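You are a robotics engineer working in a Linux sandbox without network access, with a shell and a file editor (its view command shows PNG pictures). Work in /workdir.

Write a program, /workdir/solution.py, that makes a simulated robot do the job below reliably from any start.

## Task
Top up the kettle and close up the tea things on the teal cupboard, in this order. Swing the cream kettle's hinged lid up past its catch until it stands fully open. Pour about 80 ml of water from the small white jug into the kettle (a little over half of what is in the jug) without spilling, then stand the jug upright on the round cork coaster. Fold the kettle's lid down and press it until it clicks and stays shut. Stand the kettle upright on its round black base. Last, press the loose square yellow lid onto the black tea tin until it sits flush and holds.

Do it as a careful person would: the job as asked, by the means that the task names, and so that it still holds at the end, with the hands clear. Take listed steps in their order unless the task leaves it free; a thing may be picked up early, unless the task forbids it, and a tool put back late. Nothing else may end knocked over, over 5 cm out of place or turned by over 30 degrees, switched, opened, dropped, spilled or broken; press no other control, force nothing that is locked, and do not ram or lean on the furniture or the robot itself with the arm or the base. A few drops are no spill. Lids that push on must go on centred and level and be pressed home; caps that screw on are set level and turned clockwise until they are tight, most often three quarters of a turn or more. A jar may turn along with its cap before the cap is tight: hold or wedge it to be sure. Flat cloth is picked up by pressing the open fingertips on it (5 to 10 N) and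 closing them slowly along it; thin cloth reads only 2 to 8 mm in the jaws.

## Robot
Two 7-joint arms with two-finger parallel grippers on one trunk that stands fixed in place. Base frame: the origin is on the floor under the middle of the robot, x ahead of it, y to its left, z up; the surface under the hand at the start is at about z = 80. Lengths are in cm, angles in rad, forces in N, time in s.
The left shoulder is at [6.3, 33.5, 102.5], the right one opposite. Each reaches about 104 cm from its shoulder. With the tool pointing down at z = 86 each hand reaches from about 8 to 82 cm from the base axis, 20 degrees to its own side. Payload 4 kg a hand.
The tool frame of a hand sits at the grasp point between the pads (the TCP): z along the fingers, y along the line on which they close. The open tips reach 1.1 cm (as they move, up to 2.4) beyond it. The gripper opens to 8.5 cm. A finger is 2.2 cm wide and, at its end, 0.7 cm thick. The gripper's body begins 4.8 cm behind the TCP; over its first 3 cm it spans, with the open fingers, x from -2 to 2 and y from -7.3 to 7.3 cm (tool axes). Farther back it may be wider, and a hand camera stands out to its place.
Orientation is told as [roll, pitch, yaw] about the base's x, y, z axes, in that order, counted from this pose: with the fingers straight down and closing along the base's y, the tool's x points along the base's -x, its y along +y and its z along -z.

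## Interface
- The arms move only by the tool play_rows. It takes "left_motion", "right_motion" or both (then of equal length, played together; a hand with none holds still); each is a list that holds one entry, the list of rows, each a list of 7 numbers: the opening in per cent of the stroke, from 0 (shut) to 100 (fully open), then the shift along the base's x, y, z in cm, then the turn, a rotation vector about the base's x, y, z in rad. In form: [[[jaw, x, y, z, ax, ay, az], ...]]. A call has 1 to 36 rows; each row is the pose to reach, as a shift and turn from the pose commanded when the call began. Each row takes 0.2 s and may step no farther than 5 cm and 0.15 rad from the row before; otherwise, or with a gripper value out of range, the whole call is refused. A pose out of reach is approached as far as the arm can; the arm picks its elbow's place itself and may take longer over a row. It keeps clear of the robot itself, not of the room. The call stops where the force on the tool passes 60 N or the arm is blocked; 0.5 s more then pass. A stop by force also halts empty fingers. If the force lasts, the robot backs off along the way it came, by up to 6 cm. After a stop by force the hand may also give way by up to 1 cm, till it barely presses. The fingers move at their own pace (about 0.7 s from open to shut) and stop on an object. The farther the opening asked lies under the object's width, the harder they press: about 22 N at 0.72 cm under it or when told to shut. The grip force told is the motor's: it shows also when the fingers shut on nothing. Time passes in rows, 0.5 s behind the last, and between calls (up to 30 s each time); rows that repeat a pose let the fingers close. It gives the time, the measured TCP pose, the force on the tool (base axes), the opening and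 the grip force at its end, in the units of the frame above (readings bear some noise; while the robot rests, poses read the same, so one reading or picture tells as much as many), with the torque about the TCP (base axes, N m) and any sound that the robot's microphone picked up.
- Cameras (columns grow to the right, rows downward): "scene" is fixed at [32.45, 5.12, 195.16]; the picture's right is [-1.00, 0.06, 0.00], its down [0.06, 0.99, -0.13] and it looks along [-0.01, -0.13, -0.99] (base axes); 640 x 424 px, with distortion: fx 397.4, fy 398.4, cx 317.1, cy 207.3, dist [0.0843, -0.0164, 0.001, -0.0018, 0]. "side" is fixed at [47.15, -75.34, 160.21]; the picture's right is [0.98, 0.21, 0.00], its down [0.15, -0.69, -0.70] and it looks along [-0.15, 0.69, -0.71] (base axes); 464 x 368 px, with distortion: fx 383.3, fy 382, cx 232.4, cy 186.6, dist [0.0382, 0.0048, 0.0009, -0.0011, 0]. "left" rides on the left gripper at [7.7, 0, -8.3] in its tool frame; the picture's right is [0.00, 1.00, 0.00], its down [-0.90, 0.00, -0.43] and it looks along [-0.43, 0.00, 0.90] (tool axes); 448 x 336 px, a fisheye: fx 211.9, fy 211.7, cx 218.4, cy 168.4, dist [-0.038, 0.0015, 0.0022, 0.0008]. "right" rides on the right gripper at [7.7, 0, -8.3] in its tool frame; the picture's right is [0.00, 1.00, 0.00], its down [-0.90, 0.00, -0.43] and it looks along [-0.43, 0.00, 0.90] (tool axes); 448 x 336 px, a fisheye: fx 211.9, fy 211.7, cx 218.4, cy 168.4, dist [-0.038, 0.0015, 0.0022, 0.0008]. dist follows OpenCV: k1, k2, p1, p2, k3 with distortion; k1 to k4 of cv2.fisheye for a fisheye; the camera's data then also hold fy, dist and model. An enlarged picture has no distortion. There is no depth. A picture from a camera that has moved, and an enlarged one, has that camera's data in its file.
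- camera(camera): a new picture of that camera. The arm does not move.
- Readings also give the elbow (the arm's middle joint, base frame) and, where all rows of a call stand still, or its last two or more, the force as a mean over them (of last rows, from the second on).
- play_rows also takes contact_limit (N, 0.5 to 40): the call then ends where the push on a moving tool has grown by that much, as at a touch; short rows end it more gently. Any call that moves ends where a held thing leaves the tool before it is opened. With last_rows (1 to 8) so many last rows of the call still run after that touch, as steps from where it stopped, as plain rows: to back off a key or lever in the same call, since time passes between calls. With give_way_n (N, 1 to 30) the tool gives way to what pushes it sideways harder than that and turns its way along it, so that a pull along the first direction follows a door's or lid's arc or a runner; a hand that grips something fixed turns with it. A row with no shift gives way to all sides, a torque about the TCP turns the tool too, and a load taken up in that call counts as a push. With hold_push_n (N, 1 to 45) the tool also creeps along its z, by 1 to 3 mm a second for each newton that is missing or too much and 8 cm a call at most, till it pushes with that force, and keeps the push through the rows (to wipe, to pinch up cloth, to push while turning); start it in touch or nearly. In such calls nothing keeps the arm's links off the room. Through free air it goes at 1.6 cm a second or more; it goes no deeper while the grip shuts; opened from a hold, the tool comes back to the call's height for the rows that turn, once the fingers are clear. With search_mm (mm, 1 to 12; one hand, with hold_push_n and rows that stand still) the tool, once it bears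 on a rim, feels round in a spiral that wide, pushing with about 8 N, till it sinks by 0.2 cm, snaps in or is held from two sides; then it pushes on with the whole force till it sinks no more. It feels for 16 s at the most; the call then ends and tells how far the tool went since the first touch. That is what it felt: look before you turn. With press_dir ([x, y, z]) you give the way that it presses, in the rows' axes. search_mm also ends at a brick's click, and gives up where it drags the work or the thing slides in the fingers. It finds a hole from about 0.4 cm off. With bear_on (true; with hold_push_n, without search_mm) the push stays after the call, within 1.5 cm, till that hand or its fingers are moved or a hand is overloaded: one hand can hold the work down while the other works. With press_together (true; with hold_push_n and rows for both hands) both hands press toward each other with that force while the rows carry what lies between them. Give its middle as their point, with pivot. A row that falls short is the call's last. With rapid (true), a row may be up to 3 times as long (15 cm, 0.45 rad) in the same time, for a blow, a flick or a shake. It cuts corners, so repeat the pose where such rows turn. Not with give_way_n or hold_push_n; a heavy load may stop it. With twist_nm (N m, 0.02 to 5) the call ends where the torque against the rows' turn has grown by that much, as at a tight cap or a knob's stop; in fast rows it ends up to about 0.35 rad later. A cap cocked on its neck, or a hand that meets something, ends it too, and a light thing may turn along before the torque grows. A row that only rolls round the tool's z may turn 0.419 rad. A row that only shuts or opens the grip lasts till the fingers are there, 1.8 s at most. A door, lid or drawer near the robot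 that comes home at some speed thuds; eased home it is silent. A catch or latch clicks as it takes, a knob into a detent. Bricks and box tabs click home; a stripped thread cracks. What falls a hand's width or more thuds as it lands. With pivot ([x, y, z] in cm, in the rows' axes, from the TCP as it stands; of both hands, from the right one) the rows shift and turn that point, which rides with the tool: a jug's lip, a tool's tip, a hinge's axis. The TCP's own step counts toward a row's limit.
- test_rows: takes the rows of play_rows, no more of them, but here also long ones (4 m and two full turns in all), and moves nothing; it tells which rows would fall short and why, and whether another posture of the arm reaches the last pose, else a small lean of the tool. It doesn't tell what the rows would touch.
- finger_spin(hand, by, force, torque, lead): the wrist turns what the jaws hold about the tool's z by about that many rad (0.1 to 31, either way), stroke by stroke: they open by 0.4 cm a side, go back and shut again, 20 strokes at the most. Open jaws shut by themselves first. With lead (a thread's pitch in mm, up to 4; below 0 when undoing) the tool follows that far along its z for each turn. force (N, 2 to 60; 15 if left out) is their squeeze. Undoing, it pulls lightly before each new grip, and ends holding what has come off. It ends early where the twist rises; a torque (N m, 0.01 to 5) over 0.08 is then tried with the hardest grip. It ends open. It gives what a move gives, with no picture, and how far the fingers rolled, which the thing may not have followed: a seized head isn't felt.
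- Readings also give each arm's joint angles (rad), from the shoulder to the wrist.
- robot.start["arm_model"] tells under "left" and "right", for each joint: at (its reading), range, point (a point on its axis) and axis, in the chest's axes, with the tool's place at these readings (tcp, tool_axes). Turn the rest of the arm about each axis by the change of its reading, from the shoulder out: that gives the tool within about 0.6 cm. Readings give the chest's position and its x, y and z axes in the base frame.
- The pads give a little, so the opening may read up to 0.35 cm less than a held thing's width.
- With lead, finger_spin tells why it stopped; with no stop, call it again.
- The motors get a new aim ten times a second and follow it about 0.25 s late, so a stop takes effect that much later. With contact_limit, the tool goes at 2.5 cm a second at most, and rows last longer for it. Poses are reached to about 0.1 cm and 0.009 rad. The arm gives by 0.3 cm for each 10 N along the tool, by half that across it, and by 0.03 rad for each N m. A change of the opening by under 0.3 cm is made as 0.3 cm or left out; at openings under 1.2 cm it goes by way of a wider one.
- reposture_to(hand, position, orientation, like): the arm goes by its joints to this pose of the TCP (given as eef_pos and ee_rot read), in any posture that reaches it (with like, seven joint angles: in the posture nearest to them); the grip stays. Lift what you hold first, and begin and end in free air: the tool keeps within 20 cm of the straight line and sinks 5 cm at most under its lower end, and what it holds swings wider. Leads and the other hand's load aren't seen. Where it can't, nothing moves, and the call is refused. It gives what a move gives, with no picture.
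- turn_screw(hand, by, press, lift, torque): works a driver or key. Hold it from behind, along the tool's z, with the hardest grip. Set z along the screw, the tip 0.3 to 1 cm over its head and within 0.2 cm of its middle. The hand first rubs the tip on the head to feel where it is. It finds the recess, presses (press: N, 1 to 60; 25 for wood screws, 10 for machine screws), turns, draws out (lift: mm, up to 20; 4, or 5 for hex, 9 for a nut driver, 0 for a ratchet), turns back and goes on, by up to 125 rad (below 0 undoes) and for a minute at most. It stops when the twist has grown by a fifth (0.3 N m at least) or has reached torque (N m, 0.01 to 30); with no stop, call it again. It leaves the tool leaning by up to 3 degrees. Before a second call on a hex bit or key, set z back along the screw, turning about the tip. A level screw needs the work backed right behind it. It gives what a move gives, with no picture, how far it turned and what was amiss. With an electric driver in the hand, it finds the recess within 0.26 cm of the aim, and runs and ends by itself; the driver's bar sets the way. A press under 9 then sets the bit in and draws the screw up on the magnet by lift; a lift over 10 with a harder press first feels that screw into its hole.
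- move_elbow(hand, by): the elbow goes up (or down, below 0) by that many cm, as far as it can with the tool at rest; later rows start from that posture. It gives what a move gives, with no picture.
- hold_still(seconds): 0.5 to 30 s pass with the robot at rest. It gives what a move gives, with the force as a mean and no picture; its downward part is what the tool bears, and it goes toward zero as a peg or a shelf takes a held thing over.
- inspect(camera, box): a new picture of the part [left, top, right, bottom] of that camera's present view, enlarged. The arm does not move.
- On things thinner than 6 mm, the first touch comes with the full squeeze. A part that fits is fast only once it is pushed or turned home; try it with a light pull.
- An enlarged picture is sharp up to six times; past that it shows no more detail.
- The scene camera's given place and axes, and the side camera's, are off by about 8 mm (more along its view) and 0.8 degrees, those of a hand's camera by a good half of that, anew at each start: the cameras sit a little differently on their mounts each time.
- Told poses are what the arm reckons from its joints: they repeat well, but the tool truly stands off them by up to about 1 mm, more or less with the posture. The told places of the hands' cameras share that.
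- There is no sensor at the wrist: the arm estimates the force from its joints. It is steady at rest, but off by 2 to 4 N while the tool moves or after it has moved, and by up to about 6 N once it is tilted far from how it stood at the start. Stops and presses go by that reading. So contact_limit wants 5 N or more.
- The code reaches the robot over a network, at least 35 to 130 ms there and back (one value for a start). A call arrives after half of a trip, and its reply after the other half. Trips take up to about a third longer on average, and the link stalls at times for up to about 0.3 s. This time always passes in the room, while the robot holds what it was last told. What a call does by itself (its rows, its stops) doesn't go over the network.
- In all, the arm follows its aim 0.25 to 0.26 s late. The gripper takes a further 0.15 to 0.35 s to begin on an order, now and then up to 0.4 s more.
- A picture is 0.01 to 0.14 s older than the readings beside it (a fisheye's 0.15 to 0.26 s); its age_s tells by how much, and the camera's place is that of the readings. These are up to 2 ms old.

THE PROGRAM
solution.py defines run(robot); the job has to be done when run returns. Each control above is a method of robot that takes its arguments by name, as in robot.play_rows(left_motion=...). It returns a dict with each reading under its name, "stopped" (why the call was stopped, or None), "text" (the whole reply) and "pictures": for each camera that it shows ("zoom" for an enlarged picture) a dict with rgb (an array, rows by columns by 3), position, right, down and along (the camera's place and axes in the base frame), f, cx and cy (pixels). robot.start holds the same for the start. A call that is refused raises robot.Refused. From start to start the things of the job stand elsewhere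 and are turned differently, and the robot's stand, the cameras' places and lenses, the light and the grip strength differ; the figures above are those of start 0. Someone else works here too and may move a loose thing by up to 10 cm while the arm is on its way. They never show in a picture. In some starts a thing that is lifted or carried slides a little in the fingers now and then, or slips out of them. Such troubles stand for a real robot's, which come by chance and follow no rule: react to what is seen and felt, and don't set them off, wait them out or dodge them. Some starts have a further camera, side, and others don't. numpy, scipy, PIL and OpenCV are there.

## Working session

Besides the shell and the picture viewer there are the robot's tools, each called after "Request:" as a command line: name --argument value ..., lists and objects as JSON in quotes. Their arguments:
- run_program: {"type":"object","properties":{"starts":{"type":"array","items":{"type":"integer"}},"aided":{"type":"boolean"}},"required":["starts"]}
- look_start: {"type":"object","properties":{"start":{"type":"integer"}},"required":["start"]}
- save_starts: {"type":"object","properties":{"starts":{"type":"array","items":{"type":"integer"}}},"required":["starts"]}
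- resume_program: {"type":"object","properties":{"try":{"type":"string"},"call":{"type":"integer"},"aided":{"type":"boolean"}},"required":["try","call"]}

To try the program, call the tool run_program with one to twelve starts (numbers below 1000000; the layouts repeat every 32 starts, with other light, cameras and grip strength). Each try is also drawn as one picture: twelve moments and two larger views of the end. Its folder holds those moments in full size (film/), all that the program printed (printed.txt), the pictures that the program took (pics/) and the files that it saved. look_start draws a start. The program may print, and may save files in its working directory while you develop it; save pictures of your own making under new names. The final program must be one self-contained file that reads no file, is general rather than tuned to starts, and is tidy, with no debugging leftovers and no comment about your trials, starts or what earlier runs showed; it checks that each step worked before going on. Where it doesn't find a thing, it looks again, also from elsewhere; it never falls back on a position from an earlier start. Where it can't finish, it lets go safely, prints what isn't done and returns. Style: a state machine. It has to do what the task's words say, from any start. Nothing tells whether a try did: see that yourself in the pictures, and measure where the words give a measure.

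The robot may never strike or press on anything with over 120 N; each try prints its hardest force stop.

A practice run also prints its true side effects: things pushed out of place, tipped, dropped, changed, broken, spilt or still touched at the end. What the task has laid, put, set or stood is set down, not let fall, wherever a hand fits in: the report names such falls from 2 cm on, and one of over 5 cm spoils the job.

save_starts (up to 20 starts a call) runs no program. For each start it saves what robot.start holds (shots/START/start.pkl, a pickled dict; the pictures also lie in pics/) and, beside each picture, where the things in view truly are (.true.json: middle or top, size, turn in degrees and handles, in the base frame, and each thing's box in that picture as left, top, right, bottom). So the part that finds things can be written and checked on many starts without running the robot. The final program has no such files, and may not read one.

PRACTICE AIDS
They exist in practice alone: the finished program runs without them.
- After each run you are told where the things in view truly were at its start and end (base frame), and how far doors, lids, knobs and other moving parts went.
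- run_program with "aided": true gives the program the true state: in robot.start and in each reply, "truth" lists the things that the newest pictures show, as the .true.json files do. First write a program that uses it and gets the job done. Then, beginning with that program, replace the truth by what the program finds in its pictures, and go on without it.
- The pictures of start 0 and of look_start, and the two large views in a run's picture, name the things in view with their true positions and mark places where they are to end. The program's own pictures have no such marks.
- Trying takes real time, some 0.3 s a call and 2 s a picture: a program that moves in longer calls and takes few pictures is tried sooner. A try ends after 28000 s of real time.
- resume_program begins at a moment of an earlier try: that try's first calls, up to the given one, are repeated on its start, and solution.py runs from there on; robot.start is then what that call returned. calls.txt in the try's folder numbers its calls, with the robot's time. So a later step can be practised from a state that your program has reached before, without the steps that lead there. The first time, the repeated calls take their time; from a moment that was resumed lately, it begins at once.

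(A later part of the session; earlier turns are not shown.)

View /workdir/runs/047_start178/film.png

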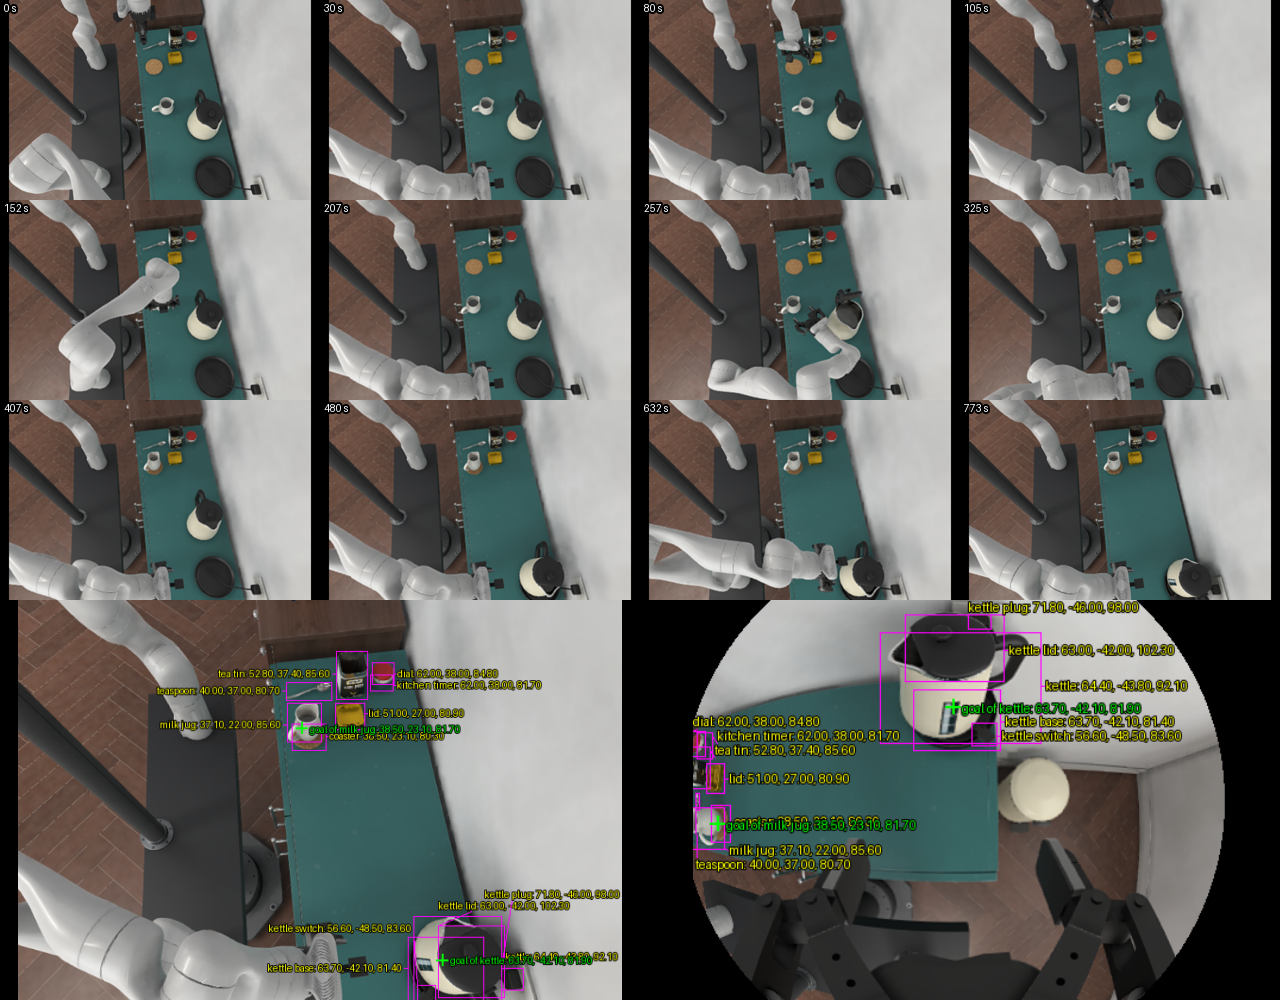

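View /workdir/runs/047_start176/film.png

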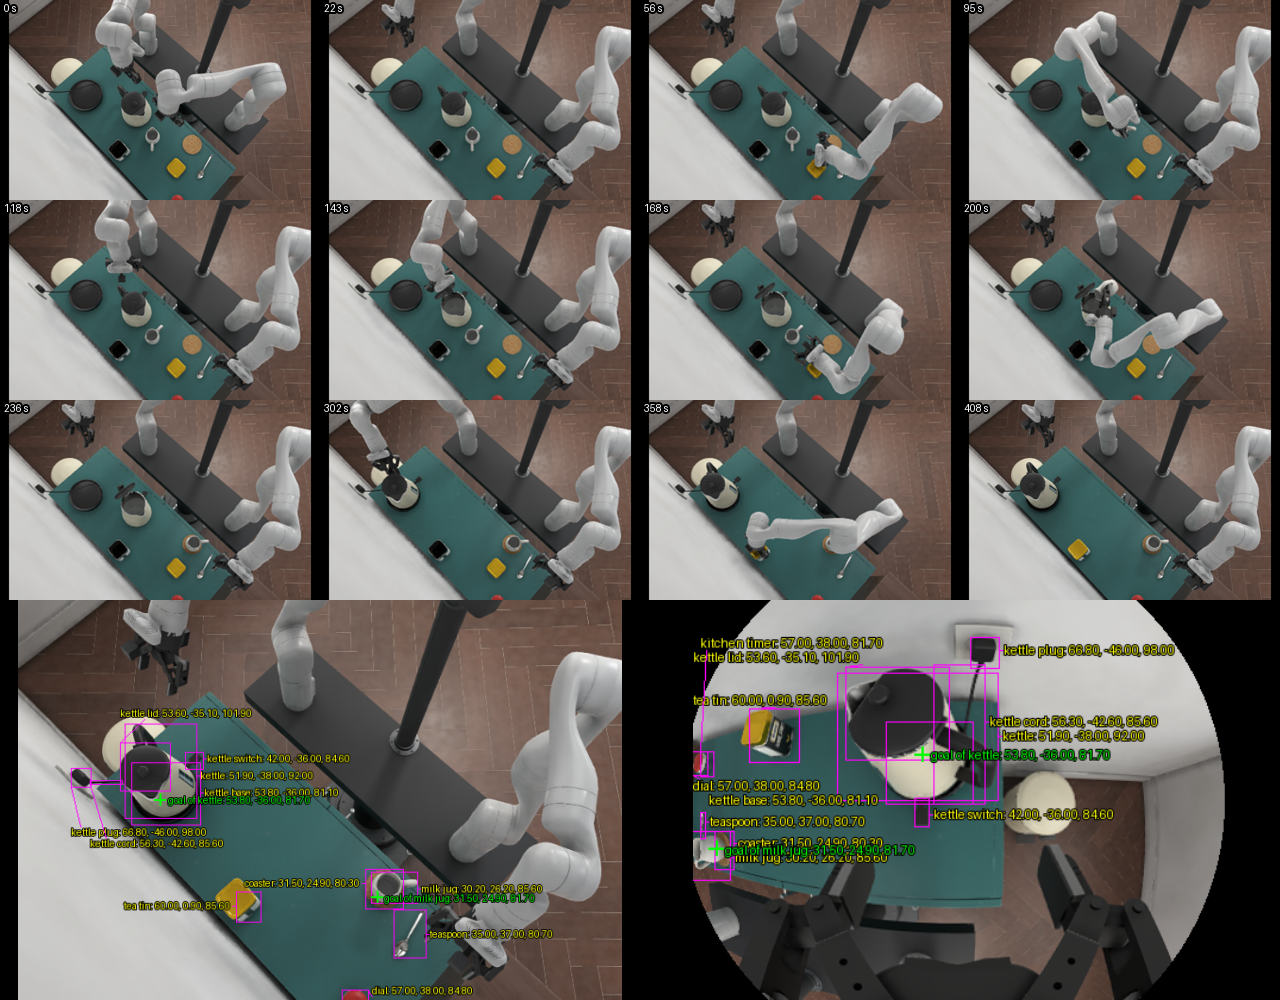

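```bash
cd /workdir && cp solution.py keep_047.py && cat src/h_job.py
```

```text
# ----------------------------------------------------------------------------- the job

POUR_ML, LEAST_ML, SHARE_POURED = 80.0, 64.0, 0.56
OUTLOOKS, LID_PLAY = (10, 24, -2, 17, 31), 0.14
# What the fingers read when they have shut on each part.
KNOB_WIDTHS, HANDLE_WIDTHS, LID_WIDTHS = (1.9, 2.8), (1.9, 2.8), (7.8, 8.35)
NECK_WIDTHS, BELLY_WIDTHS = (5.6, 6.7), (6.4, 7.6)
# How far the fingers open to let go of each thing, and how far they draw back.
RELEASES = {"kettle": (HANDLE_OPENING, 6), "jug": (8.2, STAND_OFF), "lid": (8.5, 6)}


class Job:
    """The states of the job. Each does its step, checks it and gives the name of the state that follows."""

    def __init__(self, robot):
        chest = np.array(robot.start["chest position"])
        self.world = World()
        self.planner = Planner(self.world, {hand: Arm(robot.start["arm_model"][hand], chest) for hand in SIDES})
        self.controls = Controls(robot, self.planner)
        self.choices = Choices(self.world, self.planner)
        self.eyes = Eyes(self.world, self.planner, self.controls)
        self.hand = self.held = self.hold = self.first_hold = self.taken_from = None
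        self.resume_at, self.visits = "arrange", Counter()
        self.first_fill, self.short_pours, self.near_misses = None, 0, 0

    # ------------------------------------------------------------------------- shared moves

    def plan(self, routes, what):
        """The best route of a search that the robot can follow."""
        return self.planner.insist(lambda: next(filter(self.controls.can_follow, routes()[:6]), None), what)

    def park(self):
        if self.hand:
            self.controls.park(self.hand)
        self.hand = None

    def study(self, name, slants=FROM_ABOVE):
        """Measure a thing closely, with the hand that is at work if it can get a view."""
        if self.hand:
            try:
                self.eyes.study(name, self.hand, slants)
                return
            except NoWay:
                self.park()
        self.hand = self.eyes.study(name, None, slants)

    def gauge(self, least, most):
        """Measure the jug and give the ml in it, or None if no water line within those bounds shows from any slant."""
        for slants in (ASLANT, ((0.35, 0),), ((0.6, 0),)):
            self.study("jug", slants)
            fill = water_seen(self.eyes.last_view, self.world.poses["jug"], least, most)
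            if fill:
                return fill
        return None

    def offset(self, name):
        """From the middle of a thing to that of its seat, on the level."""
        return (self.world.poses[SEATS[name][0]][:3, 3] - self.world.poses[name][:3, 3]) * (1, 1, 0)

    def track(self):
        if self.held:
            self.world.poses[self.held] = self.controls.pose(self.hand) @ inverse(self.hold)

    def correction(self, name):
        """Look at a thing from where the hand is and give the change that fits a plan to where it is seen."""
        self.track()
        expected = self.world.poses[name]
        self.eyes.confirm(name, self.hand)
        seen = self.world.poses[name]
        distance, angle = apart(expected, seen)
        if distance > 1.5 or angle > 0.2:
            raise Trouble(f"the {name} is no longer where it was")
        return seen @ inverse(expected)

    def seize(self, name, route, opening, widths):
        """Reach for a thing along a route and shut the fingers on the expected width. Gives the rest of the route."""
        self.hand = route.hand
        self.controls.openings[self.hand] = opening
        self.controls.move(self.hand, route.way, BRISK, rest=1)
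        poses = self.correction(name) @ np.array(route.poses)
        self.controls.move(self.hand, poses[:1], GENTLE)
        if self.controls.move(self.hand, poses[1:2], GENTLE, rest=1, contact_limit=9):
            raise Trouble(f"the hand met something on its way to the {name}")
        if not widths[0] < self.controls.grip(self.hand, 0) < widths[1]:
            raise Trouble(f"the fingers did not close on the {name} as they should")
        return poses[2:]

    def let_go(self, opening, distance):
        self.controls.grip(self.hand, opening)
        self.held = None
        self.controls.move(self.hand, [backed(self.controls.pose(self.hand), distance)], GENTLE, slack=4)

    def take(self, name, route, widths):
        """Pick a thing up and find out how it lies in the hand."""
        poses = self.seize(name, route, HANDLE_OPENING if name == "kettle" else 8.5, widths)
        self.held, self.taken_from = name, self.world.poses[name]
        self.hold = self.first_hold = route.detail[1]
        self.controls.move(self.hand, poses, GENTLE, rest=3)
        self.check_hold()

    def check_hold(self):
        """See how the held thing lies in the fingers now."""
        self.track()
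        self.hold = self.eyes.hold_on(self.held, self.hand)
        distance, angle = apart(self.hold, self.first_hold)
        if distance > 1.2 or (self.held == "lid" and angle > 0.35):
            raise Trouble(f"the {self.held} has slid in the fingers")

    def hang(self):
        return tilt_of(self.controls.pose(self.hand) @ inverse(self.hold))

    def carry(self, stands, onto=(), tight=0.2):
        """Carry the held thing to just above one of the stands. Gives that stand and the swivel for setting it down."""
        route = self.plan(
            lambda: self.choices.puts(self.held, self.hand, self.hold, stands, onto, self.hang(), tight=tight),
            f"set the {self.held} down")
        self.controls.move(self.hand, route.way, STEADY, rest=3)
        return route.detail

    def lower(self, stand, swivel=0.0):
        """Set the held thing down on the stand under it and let go."""
        name, hand = self.held, self.hand
        if name == "kettle":
            rock = rocking(stand, self.hold @ turn(y=swivel), self.hold, self.hang())[::-1]
            self.controls.move(hand, [shift(z=0.8) @ rock[0]], GENTLE)
            self.controls.move(hand, rock[:-1], CREEP, rest=2)
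            self.controls.move(hand, [shift(z=-0.2) @ rock[-1]], FEEL, contact_limit=9)
        else:
            self.controls.move(hand, [shift(z=-0.15) @ stand @ self.hold], CREEP, rest=1, contact_limit=9)
        self.world.poses[name] = stand
        if name == "jug" and tilt_of(self.hold) > 0.7:
            # The finger in the handle has to leave by the way that it came in.
            self.controls.grip(hand, JUG_WIDTH + 0.6)
            self.controls.move(hand, [stand @ self.first_hold], CREEP)
        self.let_go(*RELEASES[name])

    def put(self, stands, onto=()):
        """Carry the held thing to one of the stands, see that all is as expected and set it down."""
        stand, swivel = self.carry(stands, onto)
        for seat in onto:
            self.correction(seat)
        self.check_hold()
        self.lower(stand, swivel)

    def feel_for_neck(self, stand):
        """The place near a stand where the held lid sinks over the tin's neck with its highest edge too.

        The lid is lifted from one place to the next, so as not to drag the tin.
        """
        for step in sorted(product(range(-2, 3), repeat=2), key=np.linalg.norm):
            place = stand @ shift(*LID_PLAY * np.array(step))
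            self.controls.move(self.hand, [shift(z=1.7) @ place @ self.hold], GENTLE, rest=2)
            self.controls.move(self.hand, [shift(z=0.2) @ place @ self.hold], FEEL, contact_limit=6)
            self.check_hold()
            height = self.world.poses["lid"][2, 3] - stand[2, 3]
            if height + 3.9 * self.hang() < 0.95:
                return place
            self.controls.move(self.hand, [shift(z=2.2 - height) @ self.controls.pose(self.hand)], CREEP)
        raise Trouble("the yellow lid does not go down over the tin")

    def slide(self, route):
        """Slide the kettle by its handle."""
        self.controls.move(route.hand, self.seize("kettle", route, HANDLE_OPENING, HANDLE_WIDTHS), GENTLE, rest=2)
        self.world.poses["kettle"] = route.detail
        self.let_go(*RELEASES["kettle"])

    def swing(self, opening):
        """Swing the kettle's lid by its knob, and keep hold of it."""
        route = self.plan(lambda: self.choices.swings(opening, tight=0.3), "swing the kettle's lid")
        poses = self.seize("kettle", route, KNOB_OPENING, KNOB_WIDTHS)
        self.world.kettle_open = True
        self.controls.move(self.hand, poses[:-1], GENTLE, rest=2)

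    def press(self, point, force, names):
        """Press down on a point with the shut fingers."""
        route = self.plan(lambda: self.choices.either_hand(press_options(point), 0, touch=names, tight=0.2),
                          f"press on the {names[0]}")
        self.hand = route.hand
        self.controls.openings[self.hand] = 0
        self.controls.move(self.hand, route.way, BRISK)
        self.controls.move(self.hand, [shift(z=0.3) @ route.poses[1]], GENTLE, contact_limit=9)
        self.controls.wait(self.hand, 15, hold_push_n=force, press_dir=[0, 0, -1])
        self.controls.move(self.hand, [shift(z=2) @ route.poses[0]], GENTLE, slack=4)

    # ------------------------------------------------------------------------- states

    def survey(self):
        self.eyes.survey(OUTLOOKS[(self.visits["survey"] - 1) % len(OUTLOOKS)])
        self.visits["survey"] = 0
        return self.resume_at

    def recover(self):
        """After a trouble: set down what is held, let go and draw back."""
        if self.held and self.controls.gap(self.hand) > 1.0:
            self.track()
            if np.linalg.norm((self.world.poses[self.held] - self.taken_from)[:2, 3]) > 1.5:
                self.controls.move(self.hand, [shift(z=3) @ self.controls.pose(self.hand)], CREEP, slack=4)
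                stands = [(self.taken_from, 0)] + self.choices.free_stands(self.held, 7.0, 8)
                self.taken_from, _ = self.carry(stands, tight=-1)
            self.lower(self.taken_from)
        elif self.hand:
            self.let_go(min(8.5, self.controls.gap(self.hand) + 2.5), 7)
        self.park()
        self.visits["recover"] = 0
        return "survey"

    def arrange(self):
        """Turn or shift the kettle and the jug, if need be, to where the arms can work with them."""
        if not self.first_fill:
            self.first_fill = self.gauge(1.4 * POUR_ML, 2.1 * POUR_ML) or POUR_ML / SHARE_POURED
        else:
            self.study("jug")
        self.study("kettle")
        self.park()
        choices, efforts = self.choices, (1, 2, 3)[:2 * self.visits["arrange"] - 1]

        def swings():
            return choices.swings(True, tight=0.5) and choices.swings(False, tight=0.5)

        if swings():
            if self.planner.search(lambda: choices.pouring_take(tight=0.9 - 0.1 * len(efforts)), efforts):
                return "take_jug" if self.world.kettle_open else "open_lid"
            pair = self.planner.search(lambda: choices.jug_move(tight=0.9), efforts)
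            if pair:
                self.take("jug", pair[0], NECK_WIDTHS)
                self.put([(pair[1].detail[0], 0)])
                return "arrange"
        self.slide(self.planner.insist(lambda: choices.kettle_slide(lambda: swings() and (
            choices.pouring_take(tight=1.0) or choices.jug_move(tight=1.0))), "bring the kettle within reach"))
        return "arrange"

    def open_lid(self):
        self.swing(True)
        self.let_go(KNOB_OPENING, 5)
        self.study("kettle")
        if not self.world.kettle_open:
            raise Trouble("the kettle's lid does not stand open")
        self.controls.heard["click"] = 0
        self.study("coaster")
        self.park()
        return "take_jug"

    def take_jug(self):
        route = self.planner.insist(lambda: self.choices.pouring_take(tight=0.4), "take the jug")
        self.take("jug", route, BELLY_WIDTHS)
        return "pour"

    def pour(self):
        """Tip the jug just so far that it keeps what is to stay in it. If it shifts in the fingers, begin again."""
        hand = self.hand
        route = self.plan(lambda: self.choices.pours(hand, self.hold, tight=0.3, tries=16), "pour from the jug")
        self.controls.move(hand, route.way, STEADY, rest=3)
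        mouth, height = self.correction("kettle") @ route.detail[0], route.detail[1]
        self.check_hold()
        onset, gap = tilt_that_keeps(self.first_fill), self.controls.gap(hand)
        goal = tilt_that_keeps(self.first_fill - POUR_ML) + 0.04 * max(0, self.short_pours - 1)

        def tip(last, pace, rest):
            """Tip the jug, and tell whether the fingers are still as far apart as before."""
            tilts = np.linspace(self.hang(), last, 12)
            self.controls.move(hand, [pouring_jug(mouth, tilt, height) @ self.hold for tilt in tilts], pace, rest)
            return abs(self.controls.gap(hand) - gap) < 0.06

        try:
            steady = tip(onset - 0.1, GENTLE, 0) and tip(goal - 0.1, TRICKLE, 4) and tip(goal, TRICKLE, 20)
        finally:
            tip(0, GENTLE, 8)
        self.check_hold()
        return "set_jug" if steady else "pour"

    def set_jug(self):
        try:
            self.put(self.choices.seats("jug"), ["coaster"])
        except NoWay:
            self.put([(self.taken_from, 0)] + self.choices.free_stands("jug", 7.0, 12))
        return "check_jug"

    def check_jug(self):
        """See that enough has been poured and that the jug stands well within the coaster."""
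        fill = self.gauge(0, self.first_fill + 10)
        if np.linalg.norm(self.offset("jug")) > 4 or not self.eyes.remeasure("coaster", self.hand):
            self.study("coaster")
        self.park()
        if self.world.kettle_open and fill:
            print(f"Poured: {self.first_fill - fill:.0f} of {self.first_fill:.0f} ml")
            if self.first_fill - fill < LEAST_ML:
                self.short_pours += 1
                return "arrange"
        if np.linalg.norm(self.offset("jug")) < 1.3:
            return "close_lid"
        stands = self.choices.seats("jug")
        take, _ = self.planner.insist(lambda: self.choices.transfers("jug", stands, ["coaster"], tight=0.3),
                                      "move the jug to the coaster")
        self.take("jug", take, NECK_WIDTHS)
        return "set_jug"

    def close_lid(self):
        if self.world.kettle_open:
            self.swing(False)
            self.controls.wait(self.hand, 10, hold_push_n=15, press_dir=[0, 0, -1])
            self.let_go(KNOB_OPENING, 5)
        elif not self.controls.heard["click"]:
            self.press(apply(self.world.poses["kettle"], (KNOB[0], 0, KNOB_TOP)), 25, ["kettle"])
        self.study("kettle")
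        if self.world.kettle_open or not self.controls.heard["click"]:
            raise Trouble("the kettle's lid has not clicked shut")
        return "check_kettle" if np.linalg.norm(self.offset("kettle")) < 3 else "move_kettle"

    def move_kettle(self):
        on_table = self.world.poses["kettle"][2, 3] < TABLE + 0.5
        if on_table:
            self.study("base")
        self.park()
        stands = self.choices.seats("kettle")

        def transfers():
            return self.choices.transfers("kettle", stands, ["base"], tight=0.3)

        def easy():
            return any(take.cost + put.cost < 6 + 3 * self.planner.effort for take, put in transfers())

        pair = self.planner.search(transfers)
        if on_table and (not pair or pair[0].cost + pair[1].cost > 5 + 5 * self.visits["move_kettle"]):
            self.slide(self.planner.insist(lambda: self.choices.kettle_slide(easy), "bring the kettle within reach"))
            self.study("kettle")
            return "move_kettle"
        if not pair:
            raise NoWay("found no way to lift the kettle")
        self.take("kettle", pair[0], HANDLE_WIDTHS)
        self.put(stands, ["base"])
        return "check_kettle"

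    def check_kettle(self):
        """See how the kettle stands. Its weight on a taut cord can pull the base aside; then it is set down anew."""
        self.study("kettle", ASLANT)
        if not self.eyes.remeasure("base", self.hand) and np.linalg.norm(self.offset("kettle")) < 2:
            self.study("base", ASLANT)
        self.park()
        distance = np.linalg.norm(self.offset("kettle"))
        if distance > 0.9 + 0.6 * self.near_misses:
            self.near_misses += distance < 4
            return "move_kettle"
        return "review" if self.controls.heard["snap"] else "set_lid"

    def set_lid(self):
        """Put the yellow lid on the tin, which is measured by the hand that carries the lid."""
        self.study("lid")
        self.park()
        stands = self.choices.seats("lid")
        take, _ = self.planner.insist(lambda: self.choices.transfers("lid", stands, ["tin"], tight=0.2),
                                      "carry the yellow lid")
        if not self.world.bears("tin"):
            self.hand = take.hand
            self.study("tin")
            self.park()
        self.take("lid", take, LID_WIDTHS)
        stand, _ = self.carry(self.choices.seats("lid"), ["tin"])
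        stand = self.correction("tin") @ stand
        self.check_hold()
        self.lower(self.feel_for_neck(stand))
        self.eyes.confirm("lid", self.hand)
        self.park()
        return "press_lid"

    def press_lid(self):
        self.press(apply(self.world.poses["lid"], (0, 0, 1.8)), 35, ["lid", "tin"])
        self.study("lid", ASLANT)
        self.park()
        if not self.controls.heard["snap"]:
            raise Trouble("the yellow lid has not snapped home")
        return "review"

    def review(self):
        """See from the parked hands that the jug and the kettle still stand where they were put."""
        for name, remedy in (("jug", "check_jug"), ("kettle", "check_kettle")):
            self.eyes.confirm(name, "left" if self.world.poses[name][1, 3] > 0 else "right")
            if np.linalg.norm(self.offset(name)) > 2.5:
                return remedy
        return "done"


# The steps of the job, each with its states.
STEPS = {"opening the kettle and pouring the water": ("arrange", "open_lid", "take_jug", "pour"),
         "standing the jug on the coaster": ("set_jug", "check_jug"),
         "shutting the kettle": ("close_lid",),
         "standing the kettle on its base": ("move_kettle", "check_kettle"),
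         "pressing the lid onto the tin": ("set_lid", "press_lid"),
         "the last check": ("review",)}
# Where to go on after a trouble, if not in the same state.
RETRY = {"open_lid": "arrange", "take_jug": "arrange", "pour": "arrange", "set_jug": "check_jug",
         "move_kettle": "check_kettle", "press_lid": "set_lid"}
MOST_VISITS = 7


def run(robot):
    job, state = Job(robot), "survey"
    while state != "done" and job.visits[state] < MOST_VISITS:
        job.visits[state] += 1
        if state not in ("survey", "recover"):
            job.resume_at = RETRY.get(state, state)
        try:
            state = getattr(job, state)()
        except Trouble as trouble:
            print(f"{state}: {trouble}")
            state = "recover"
    if state == "done":
        print("Done: the kettle's lid clicked shut and the tin's lid snapped home")
        return
    with suppress(Trouble):
        job.recover()
    unfinished = dropwhile(lambda step: job.resume_at not in STEPS[step], STEPS)
    print("Not done: " + "; ".join(unfinished))
```

```bash
cd /workdir && cat src/f_eyes.py && ls runs/047_start178 && ls runs/047_start178/pics | wc -l && awk 'NR>175' runs/047_start178/calls.txt | cut -c1-110 | head -170
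```

```text
# ----------------------------------------------------------------------------- looking

# For each thing: the point to look at, the radius round it that has to be seen, and from how far.
SIGHTS = {"kettle": ((2.5, 0, 18), 8, 28), "jug": ((1.8, 0, 7), 4.5, 23), "coaster": ((0, 0, 0.6), 4, 25),
          "base": ((0, 0, 2), 6.5, 28), "tin": ((0, 0, 11), 4, 19), "lid": ((0, 0, 1.5), 4, 20)}
# The slants to look from, with their costs.
FROM_ABOVE, ASLANT = ((0, 0), (0.2, 0.6), (0.4, 1.8), (0.6, 4)), ((0.5, 0), (0.42, 0.7), (0.58, 1))
# By about how much each thing may swivel between the pads and rock.
PLAY = {"kettle": (0.22, 0.015), "jug": (0.1, 0.1), "lid": (0.1, 0.015)}
LEAST_SUPPORT, FAR_SUPPORT, LEAST_POINTS = 0.35, 0.28, 16


class Eyes:
    """Finds and measures the things with the hands' cameras."""

    def __init__(self, world, planner, controls):
        self.world, self.planner, self.controls = world, planner, controls
        self.mounts = {hand: CAMERA_MOUNT for hand in SIDES}
        self.lenses, self.last_view = {}, None

    def shape(self, name):
        if name == "kettle" and self.world.kettle_open:
            return SHAPES["open kettle"]
        return SHAPES["laden base" if name == "base" and self.world.bears("base") else name]

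    def others(self, name=None):
        return [piece for other in SIGHTS if other != name and other in self.world.poses
                for piece in pieces_of(self.shape(other), self.world.poses[other])]

    def view(self, hand, picture):
        tool = self.controls.pose(hand)
        return View(picture, tool @ self.mounts[hand], robot_pieces(self.planner, hand, tool, self.controls.gap(hand)))

    def picture(self, hand):
        self.lenses[hand] = self.controls.call("camera", camera=hand)["pictures"][hand]
        return self.view(hand, self.lenses[hand])

    def enlarge(self, hand, box):
        return self.controls.call("inspect", camera=hand, box=[int(edge) for edge in box])["pictures"]["zoom"]

    def close_up(self, hand, name, margin):
        """An enlarged picture of what a hand's camera can see of a thing, or None if that is too little."""
        whole, pose = self.view(hand, self.lenses[hand]), self.world.poses[name]
        points = apply(pose, whole.outline(self.shape(name), pose, self.others(name))[0])
        if len(points) < LEAST_POINTS:
            return None
        pixels = whole.project(points)
        margins = margin * whole.focal / np.linalg.norm(points - whole.eye, axis=1, keepdims=True)
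        low, high = (pixels - margins).min(axis=0), (pixels + margins).max(axis=0)
        reach = np.clip((high - low) / 2, 25, 125)
        middle = np.clip((low + high) / 2, reach, whole.size - reach)
        self.last_view = self.view(hand, self.enlarge(hand, np.r_[middle - reach, middle + reach]))
        return self.last_view

    def calibrate(self, hand):
        """Find how the camera sits on its mount from where it sees the pads of the open fingers."""
        tool = self.controls.pose(hand)
        views = [View(self.enlarge(hand, box), tool @ self.mounts[hand]) for box in PAD_BOXES]
        self.mounts[hand] = fit_mount(views, tool, self.mounts[hand])

    def survey(self, outward):
        """Look over the whole top, from the parked hands and from that far to each side, and take stock."""
        for hand in SIDES:
            self.controls.park(hand)
            if hand not in self.lenses:
                self.calibrate(hand)
        views = []
        for hand in SIDES:
            self.controls.travel(hand, overview_options(hand, outward))
            views.append(self.picture(hand))
            self.controls.park(hand)
            views.append(self.picture(hand))
        self.take_stock(views)

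    def take_stock(self, views):
        """Find the cupboard's top and what stands on it."""
        xs, ys = np.arange(10, 100, 0.5), np.arange(-70, 70, 0.5)
        spots = np.stack(np.meshgrid(xs, ys, [TABLE], indexing="ij"), axis=-1)[:, :, 0]
        bare = teal_share(views, spots, []) > 0.1
        across = bare.sum(axis=0) > 30
        if across.sum() < 60:
            raise Unseen("the cupboard cannot be found")
        wall = self.world.wall = 1.45 + np.median([xs[np.flatnonzero(column)[-1]] for column in bare.T[across]])
        first, last = ys[across][[0, -1]]
        places = [standing(x, y) for x in np.arange(wall - CUPBOARD_DEPTH + 4, wall, 9)
                  for y in np.arange(first + 6, last, 9)]
        for name in ("kettle", "base", "lid", "coaster", "tin", "jug"):
            if not self.find(name, views, places):
                raise Unseen(f"the {name} cannot be found")
        sockets = [shift(wall, y, z) @ turn(y=-np.pi / 2) for y in np.arange(first - 9, last + 10, 9) for z in (90, 99)]
        self.world.poses["plug"] = shift(*scan(views, SHAPES["plug"], sockets, 4.8, STILL, self.others())[0][:3, 3])

        self.world.poses.pop("clutter", None)
        inside = np.outer((xs > wall - CUPBOARD_DEPTH + 3) & (xs < wall - 3), (ys > first + 1) & (ys < last - 1))
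        unexplained = inside & (self.world.room(spots + (0, 0, 0.3), 0.0, on_table=True) > 1.5)
        self.world.clutter = cylinders_over(spots, unexplained & (teal_share(views, spots, self.others()) < 0.4))
        if self.world.clutter:
            self.world.poses["clutter"] = standing(0, 0)

    def find(self, name, views, places):
        """Search for a thing on the top and on its seat, and tell whether it was found. A covered seat stays put."""
        poses, shape, others = self.world.poses, self.shape(name), self.others(name)
        if name in ("tin", "base") and self.world.bears(name):
            return True

        def vacant(place):
            return name in ("kettle", "base") or np.linalg.norm((place - poses["kettle"])[:2, 3]) > 9

        under, height = SEATS.get(name, (None, 0))
        fits = search(views, shape, places, others, vacant)
        if under in poses:
            fits += search(views, shape, [standing(*poses[under][:2, 3], 0, TABLE + height)], others, vacant)
        if name in poses and vacant(poses[name]):
            fits.append(locate(views, shape, standing(*poses[name][:2, 3], yaw_of(poses[name])), others))
        found = max(fits, key=merit)
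        found = self.with_lid_checked(name, views, found)
        if found.support > LEAST_SUPPORT:
            poses[name] = self.settled(name, found.pose)
        return found.support > LEAST_SUPPORT

    def with_lid_checked(self, name, views, found):
        """For the kettle, the better fit of the two with its lid open and shut."""
        if name == "kettle":
            guess = found.pose if found.support > LEAST_SUPPORT else self.world.poses.get(name, found.pose)
            other_shape = SHAPES["kettle" if self.world.kettle_open else "open kettle"]
            rival = locate(views, other_shape, guess, self.others(name))
            if rival.support > max(found.support, LEAST_SUPPORT) + 0.1:
                self.world.kettle_open, found = not self.world.kettle_open, rival
        return found

    def settled(self, name, pose):
        """The jug's pose at the height of what it stands on."""
        if name != "jug":
            return pose
        on_coaster = np.linalg.norm((pose - self.world.poses["coaster"])[:2, 3]) < 5
        return standing(*pose[:2, 3], yaw_of(pose), TABLE + on_coaster * SEATS["jug"][1])

    def study(self, name, hand=None, slants=FROM_ABOVE):
        """Go where a thing is seen well and measure it. Gives the hand that looked."""
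        point, radius, distance = SIGHTS[name]
        point = apply(self.world.poses[name], point)
        outline = point + radius * np.c_[np.cos(circle(6)), np.sin(circle(6)), np.zeros(6)]
        options = [Option(poses, cost + 12 * self.world.hidden(apply(poses[0], CAMERA_MOUNT[:3, 3]), outline, [name]))
                   for poses, cost, _ in look_options(point, distance, slants)]
        route = self.planner.insist(lambda: cheapest_first(
            route for hand in ([hand] if hand else SIDES)
            for route in self.planner.routes(hand, options, 8.5, tight=1.5, keep=40, tries=5)), f"look at the {name}")
        self.controls.openings[route.hand] = 8.5
        self.controls.move(route.hand, route.way, BRISK, rest=2)
        view = self.close_up(route.hand, name, 1.5)
        if not view:
            raise Unseen(f"the {name} is hidden")
        found = locate([view], self.shape(name), self.world.poses[name], self.others(name))
        self.accept(name, self.with_lid_checked(name, [view], found))
        return route.hand

    def accept(self, name, found):
        if found.support < LEAST_SUPPORT:
            raise Unseen(f"the {name} is no longer where it was")
        self.world.poses[name] = self.settled(name, found.pose)

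    def remeasure(self, name, hand):
        """Measure a thing from where a hand is, and tell whether it is in view from there."""
        view = self.close_up(hand, name, 1.5)
        if view:
            self.accept(name, relocate([view], self.shape(name), self.world.poses[name], self.others(name)))
        return view is not None

    def confirm(self, name, hand):
        """Measure a thing from where a hand is. If it is hidden, the other hand checks from afar that it is there."""
        view = None if self.remeasure(name, hand) else self.close_up(OTHER[hand], name, 1.5)
        if view and locate([view], self.shape(name), self.world.poses[name], self.others(name)).support < FAR_SUPPORT:
            raise Unseen(f"the {name} is no longer where it was")

    def hold_on(self, name, hand):
        """The tool's pose in the frame of the thing that it holds. The other hand sees best how the kettle hangs."""
        poses, tool, (swivel, rock) = self.world.poses, self.controls.pose(hand), PLAY[name]
        far = name == "kettle" and self.close_up(OTHER[hand], name, 3.0)
        if far:
            found = locate_held([far], self.shape(name), poses[name], tool, swivel, rock)
            if found.support > LEAST_SUPPORT:
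                poses[name] = turn(*rotation_between(poses[name], found.pose), about=tool[:3, 3]) @ poses[name]
                swivel = 0.02
        view = self.close_up(hand, name, 0.3)
        if view:
            found = locate_held([view], self.shape(name), poses[name], tool, swivel, rock)
            if found.support < LEAST_SUPPORT:
                raise Unseen(f"the {name} does not lie in the fingers as it should")
            poses[name] = found.pose
        return inverse(poses[name]) @ tool


calls.txt
film
film.png
pics
printed.txt
solution.py
188
176 420.8 s play_rows
177 423.0 s play_rows
178 427.2 s play_rows
179 427.3 s inspect
180 427.7 s inspect
181 428.3 s test_rows
182 428.4 s test_rows
183 428.5 s test_rows
184 432.7 s play_rows
185 432.8 s inspect
186 432.9 s inspect
187 434.5 s play_rows
188 441.5 s play_rows
189 445.3 s play_rows
190 448.4 s play_rows
191 450.6 s play_rows
192 453.4 s play_rows
193 453.5 s inspect
194 453.8 s inspect
195 455.4 s play_rows
196 457.6 s play_rows
197 462.2 s play_rows
198 463.4 s play_rows
199 464.6 s play_rows
200 465.8 s play_rows
201 468.9 s play_rows
202 469.0 s camera
203 472.2 s play_rows
204 473.4 s play_rows
205 473.5 s camera
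206 476.6 s play_rows
207 476.7 s camera
208 479.9 s play_rows
209 481.1 s play_rows
210 481.2 s camera
211 498.1 s play_rows
212 498.1 s inspect
213 498.4 s inspect
214 500.1 s play_rows
215 502.3 s play_rows
216 504.3 s play_rows
217 505.5 s play_rows
218 506.7 s play_rows
219 507.9 s play_rows
220 511.0 s play_rows
221 511.1 s camera
222 514.3 s play_rows
223 515.5 s play_rows
224 515.6 s camera
225 518.7 s play_rows
226 518.8 s camera
227 522.0 s play_rows
228 523.4 s reposture_to
229 524.6 s play_rows
230 524.7 s camera
231 541.9 s play_rows
232 542.0 s inspect
233 542.2 s inspect
234 543.9 s play_rows
235 546.1 s play_rows
236 548.1 s play_rows
237 549.3 s play_rows
238 550.5 s play_rows
239 551.7 s play_rows
240 554.8 s play_rows
241 554.9 s camera
242 558.1 s play_rows
243 559.7 s reposture_to
244 560.9 s play_rows
245 561.0 s camera
246 564.1 s play_rows
247 564.2 s camera
248 567.4 s play_rows
249 568.6 s play_rows
250 568.7 s camera
251 587.2 s play_rows
252 587.3 s inspect
253 587.6 s inspect
254 589.2 s play_rows
255 591.4 s play_rows
256 593.4 s play_rows
257 594.6 s play_rows
258 595.8 s play_rows
259 597.0 s play_rows
260 600.1 s play_rows
261 600.2 s camera
262 603.5 s play_rows
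263 604.7 s reposture_to
264 605.9 s play_rows
265 606.0 s camera
266 609.1 s play_rows
267 609.2 s camera
268 612.4 s play_rows
269 613.9 s reposture_to
270 615.1 s play_rows
271 615.2 s camera
272 631.9 s play_rows
273 632.0 s inspect
274 632.3 s inspect
275 634.3 s play_rows
276 635.5 s play_rows
277 640.2 s play_rows
278 640.3 s inspect
279 641.7 s play_rows
280 645.1 s play_rows
281 647.1 s play_rows
282 652.5 s play_rows
283 652.6 s inspect
284 653.1 s test_rows
285 659.3 s play_rows
286 662.9 s play_rows
287 663.0 s inspect
288 663.1 s inspect
289 664.7 s play_rows
290 672.3 s play_rows
291 674.5 s play_rows
292 678.5 s play_rows
293 682.5 s play_rows
294 684.7 s play_rows
295 687.5 s play_rows
296 687.6 s inspect
297 687.9 s inspect
298 692.1 s play_rows
299 695.4 s reposture_to
300 696.6 s play_rows
301 702.6 s play_rows
302 702.7 s inspect
303 704.1 s play_rows
304 707.5 s play_rows
305 709.7 s play_rows
306 715.5 s play_rows
307 715.6 s inspect
308 716.0 s test_rows
309 718.0 s play_rows
310 718.2 s inspect
311 718.3 s inspect
312 719.8 s play_rows
313 727.6 s play_rows
314 730.2 s play_rows
315 734.6 s play_rows
316 738.5 s play_rows
317 740.7 s play_rows
318 743.7 s play_rows
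319 743.8 s inspect
320 744.0 s inspect
321 747.5 s play_rows
322 749.9 s reposture_to
323 751.1 s play_rows
324 753.8 s play_rows
325 755.0 s play_rows
326 758.3 s play_rows
327 758.4 s camera
328 761.6 s play_rows
329 762.9 s reposture_to
330 764.1 s play_rows
331 764.2 s camera
332 767.3 s play_rows
333 767.4 s camera
334 770.6 s play_rows
335 772.0 s reposture_to
336 773.2 s play_rows
337 773.3 s camera
```

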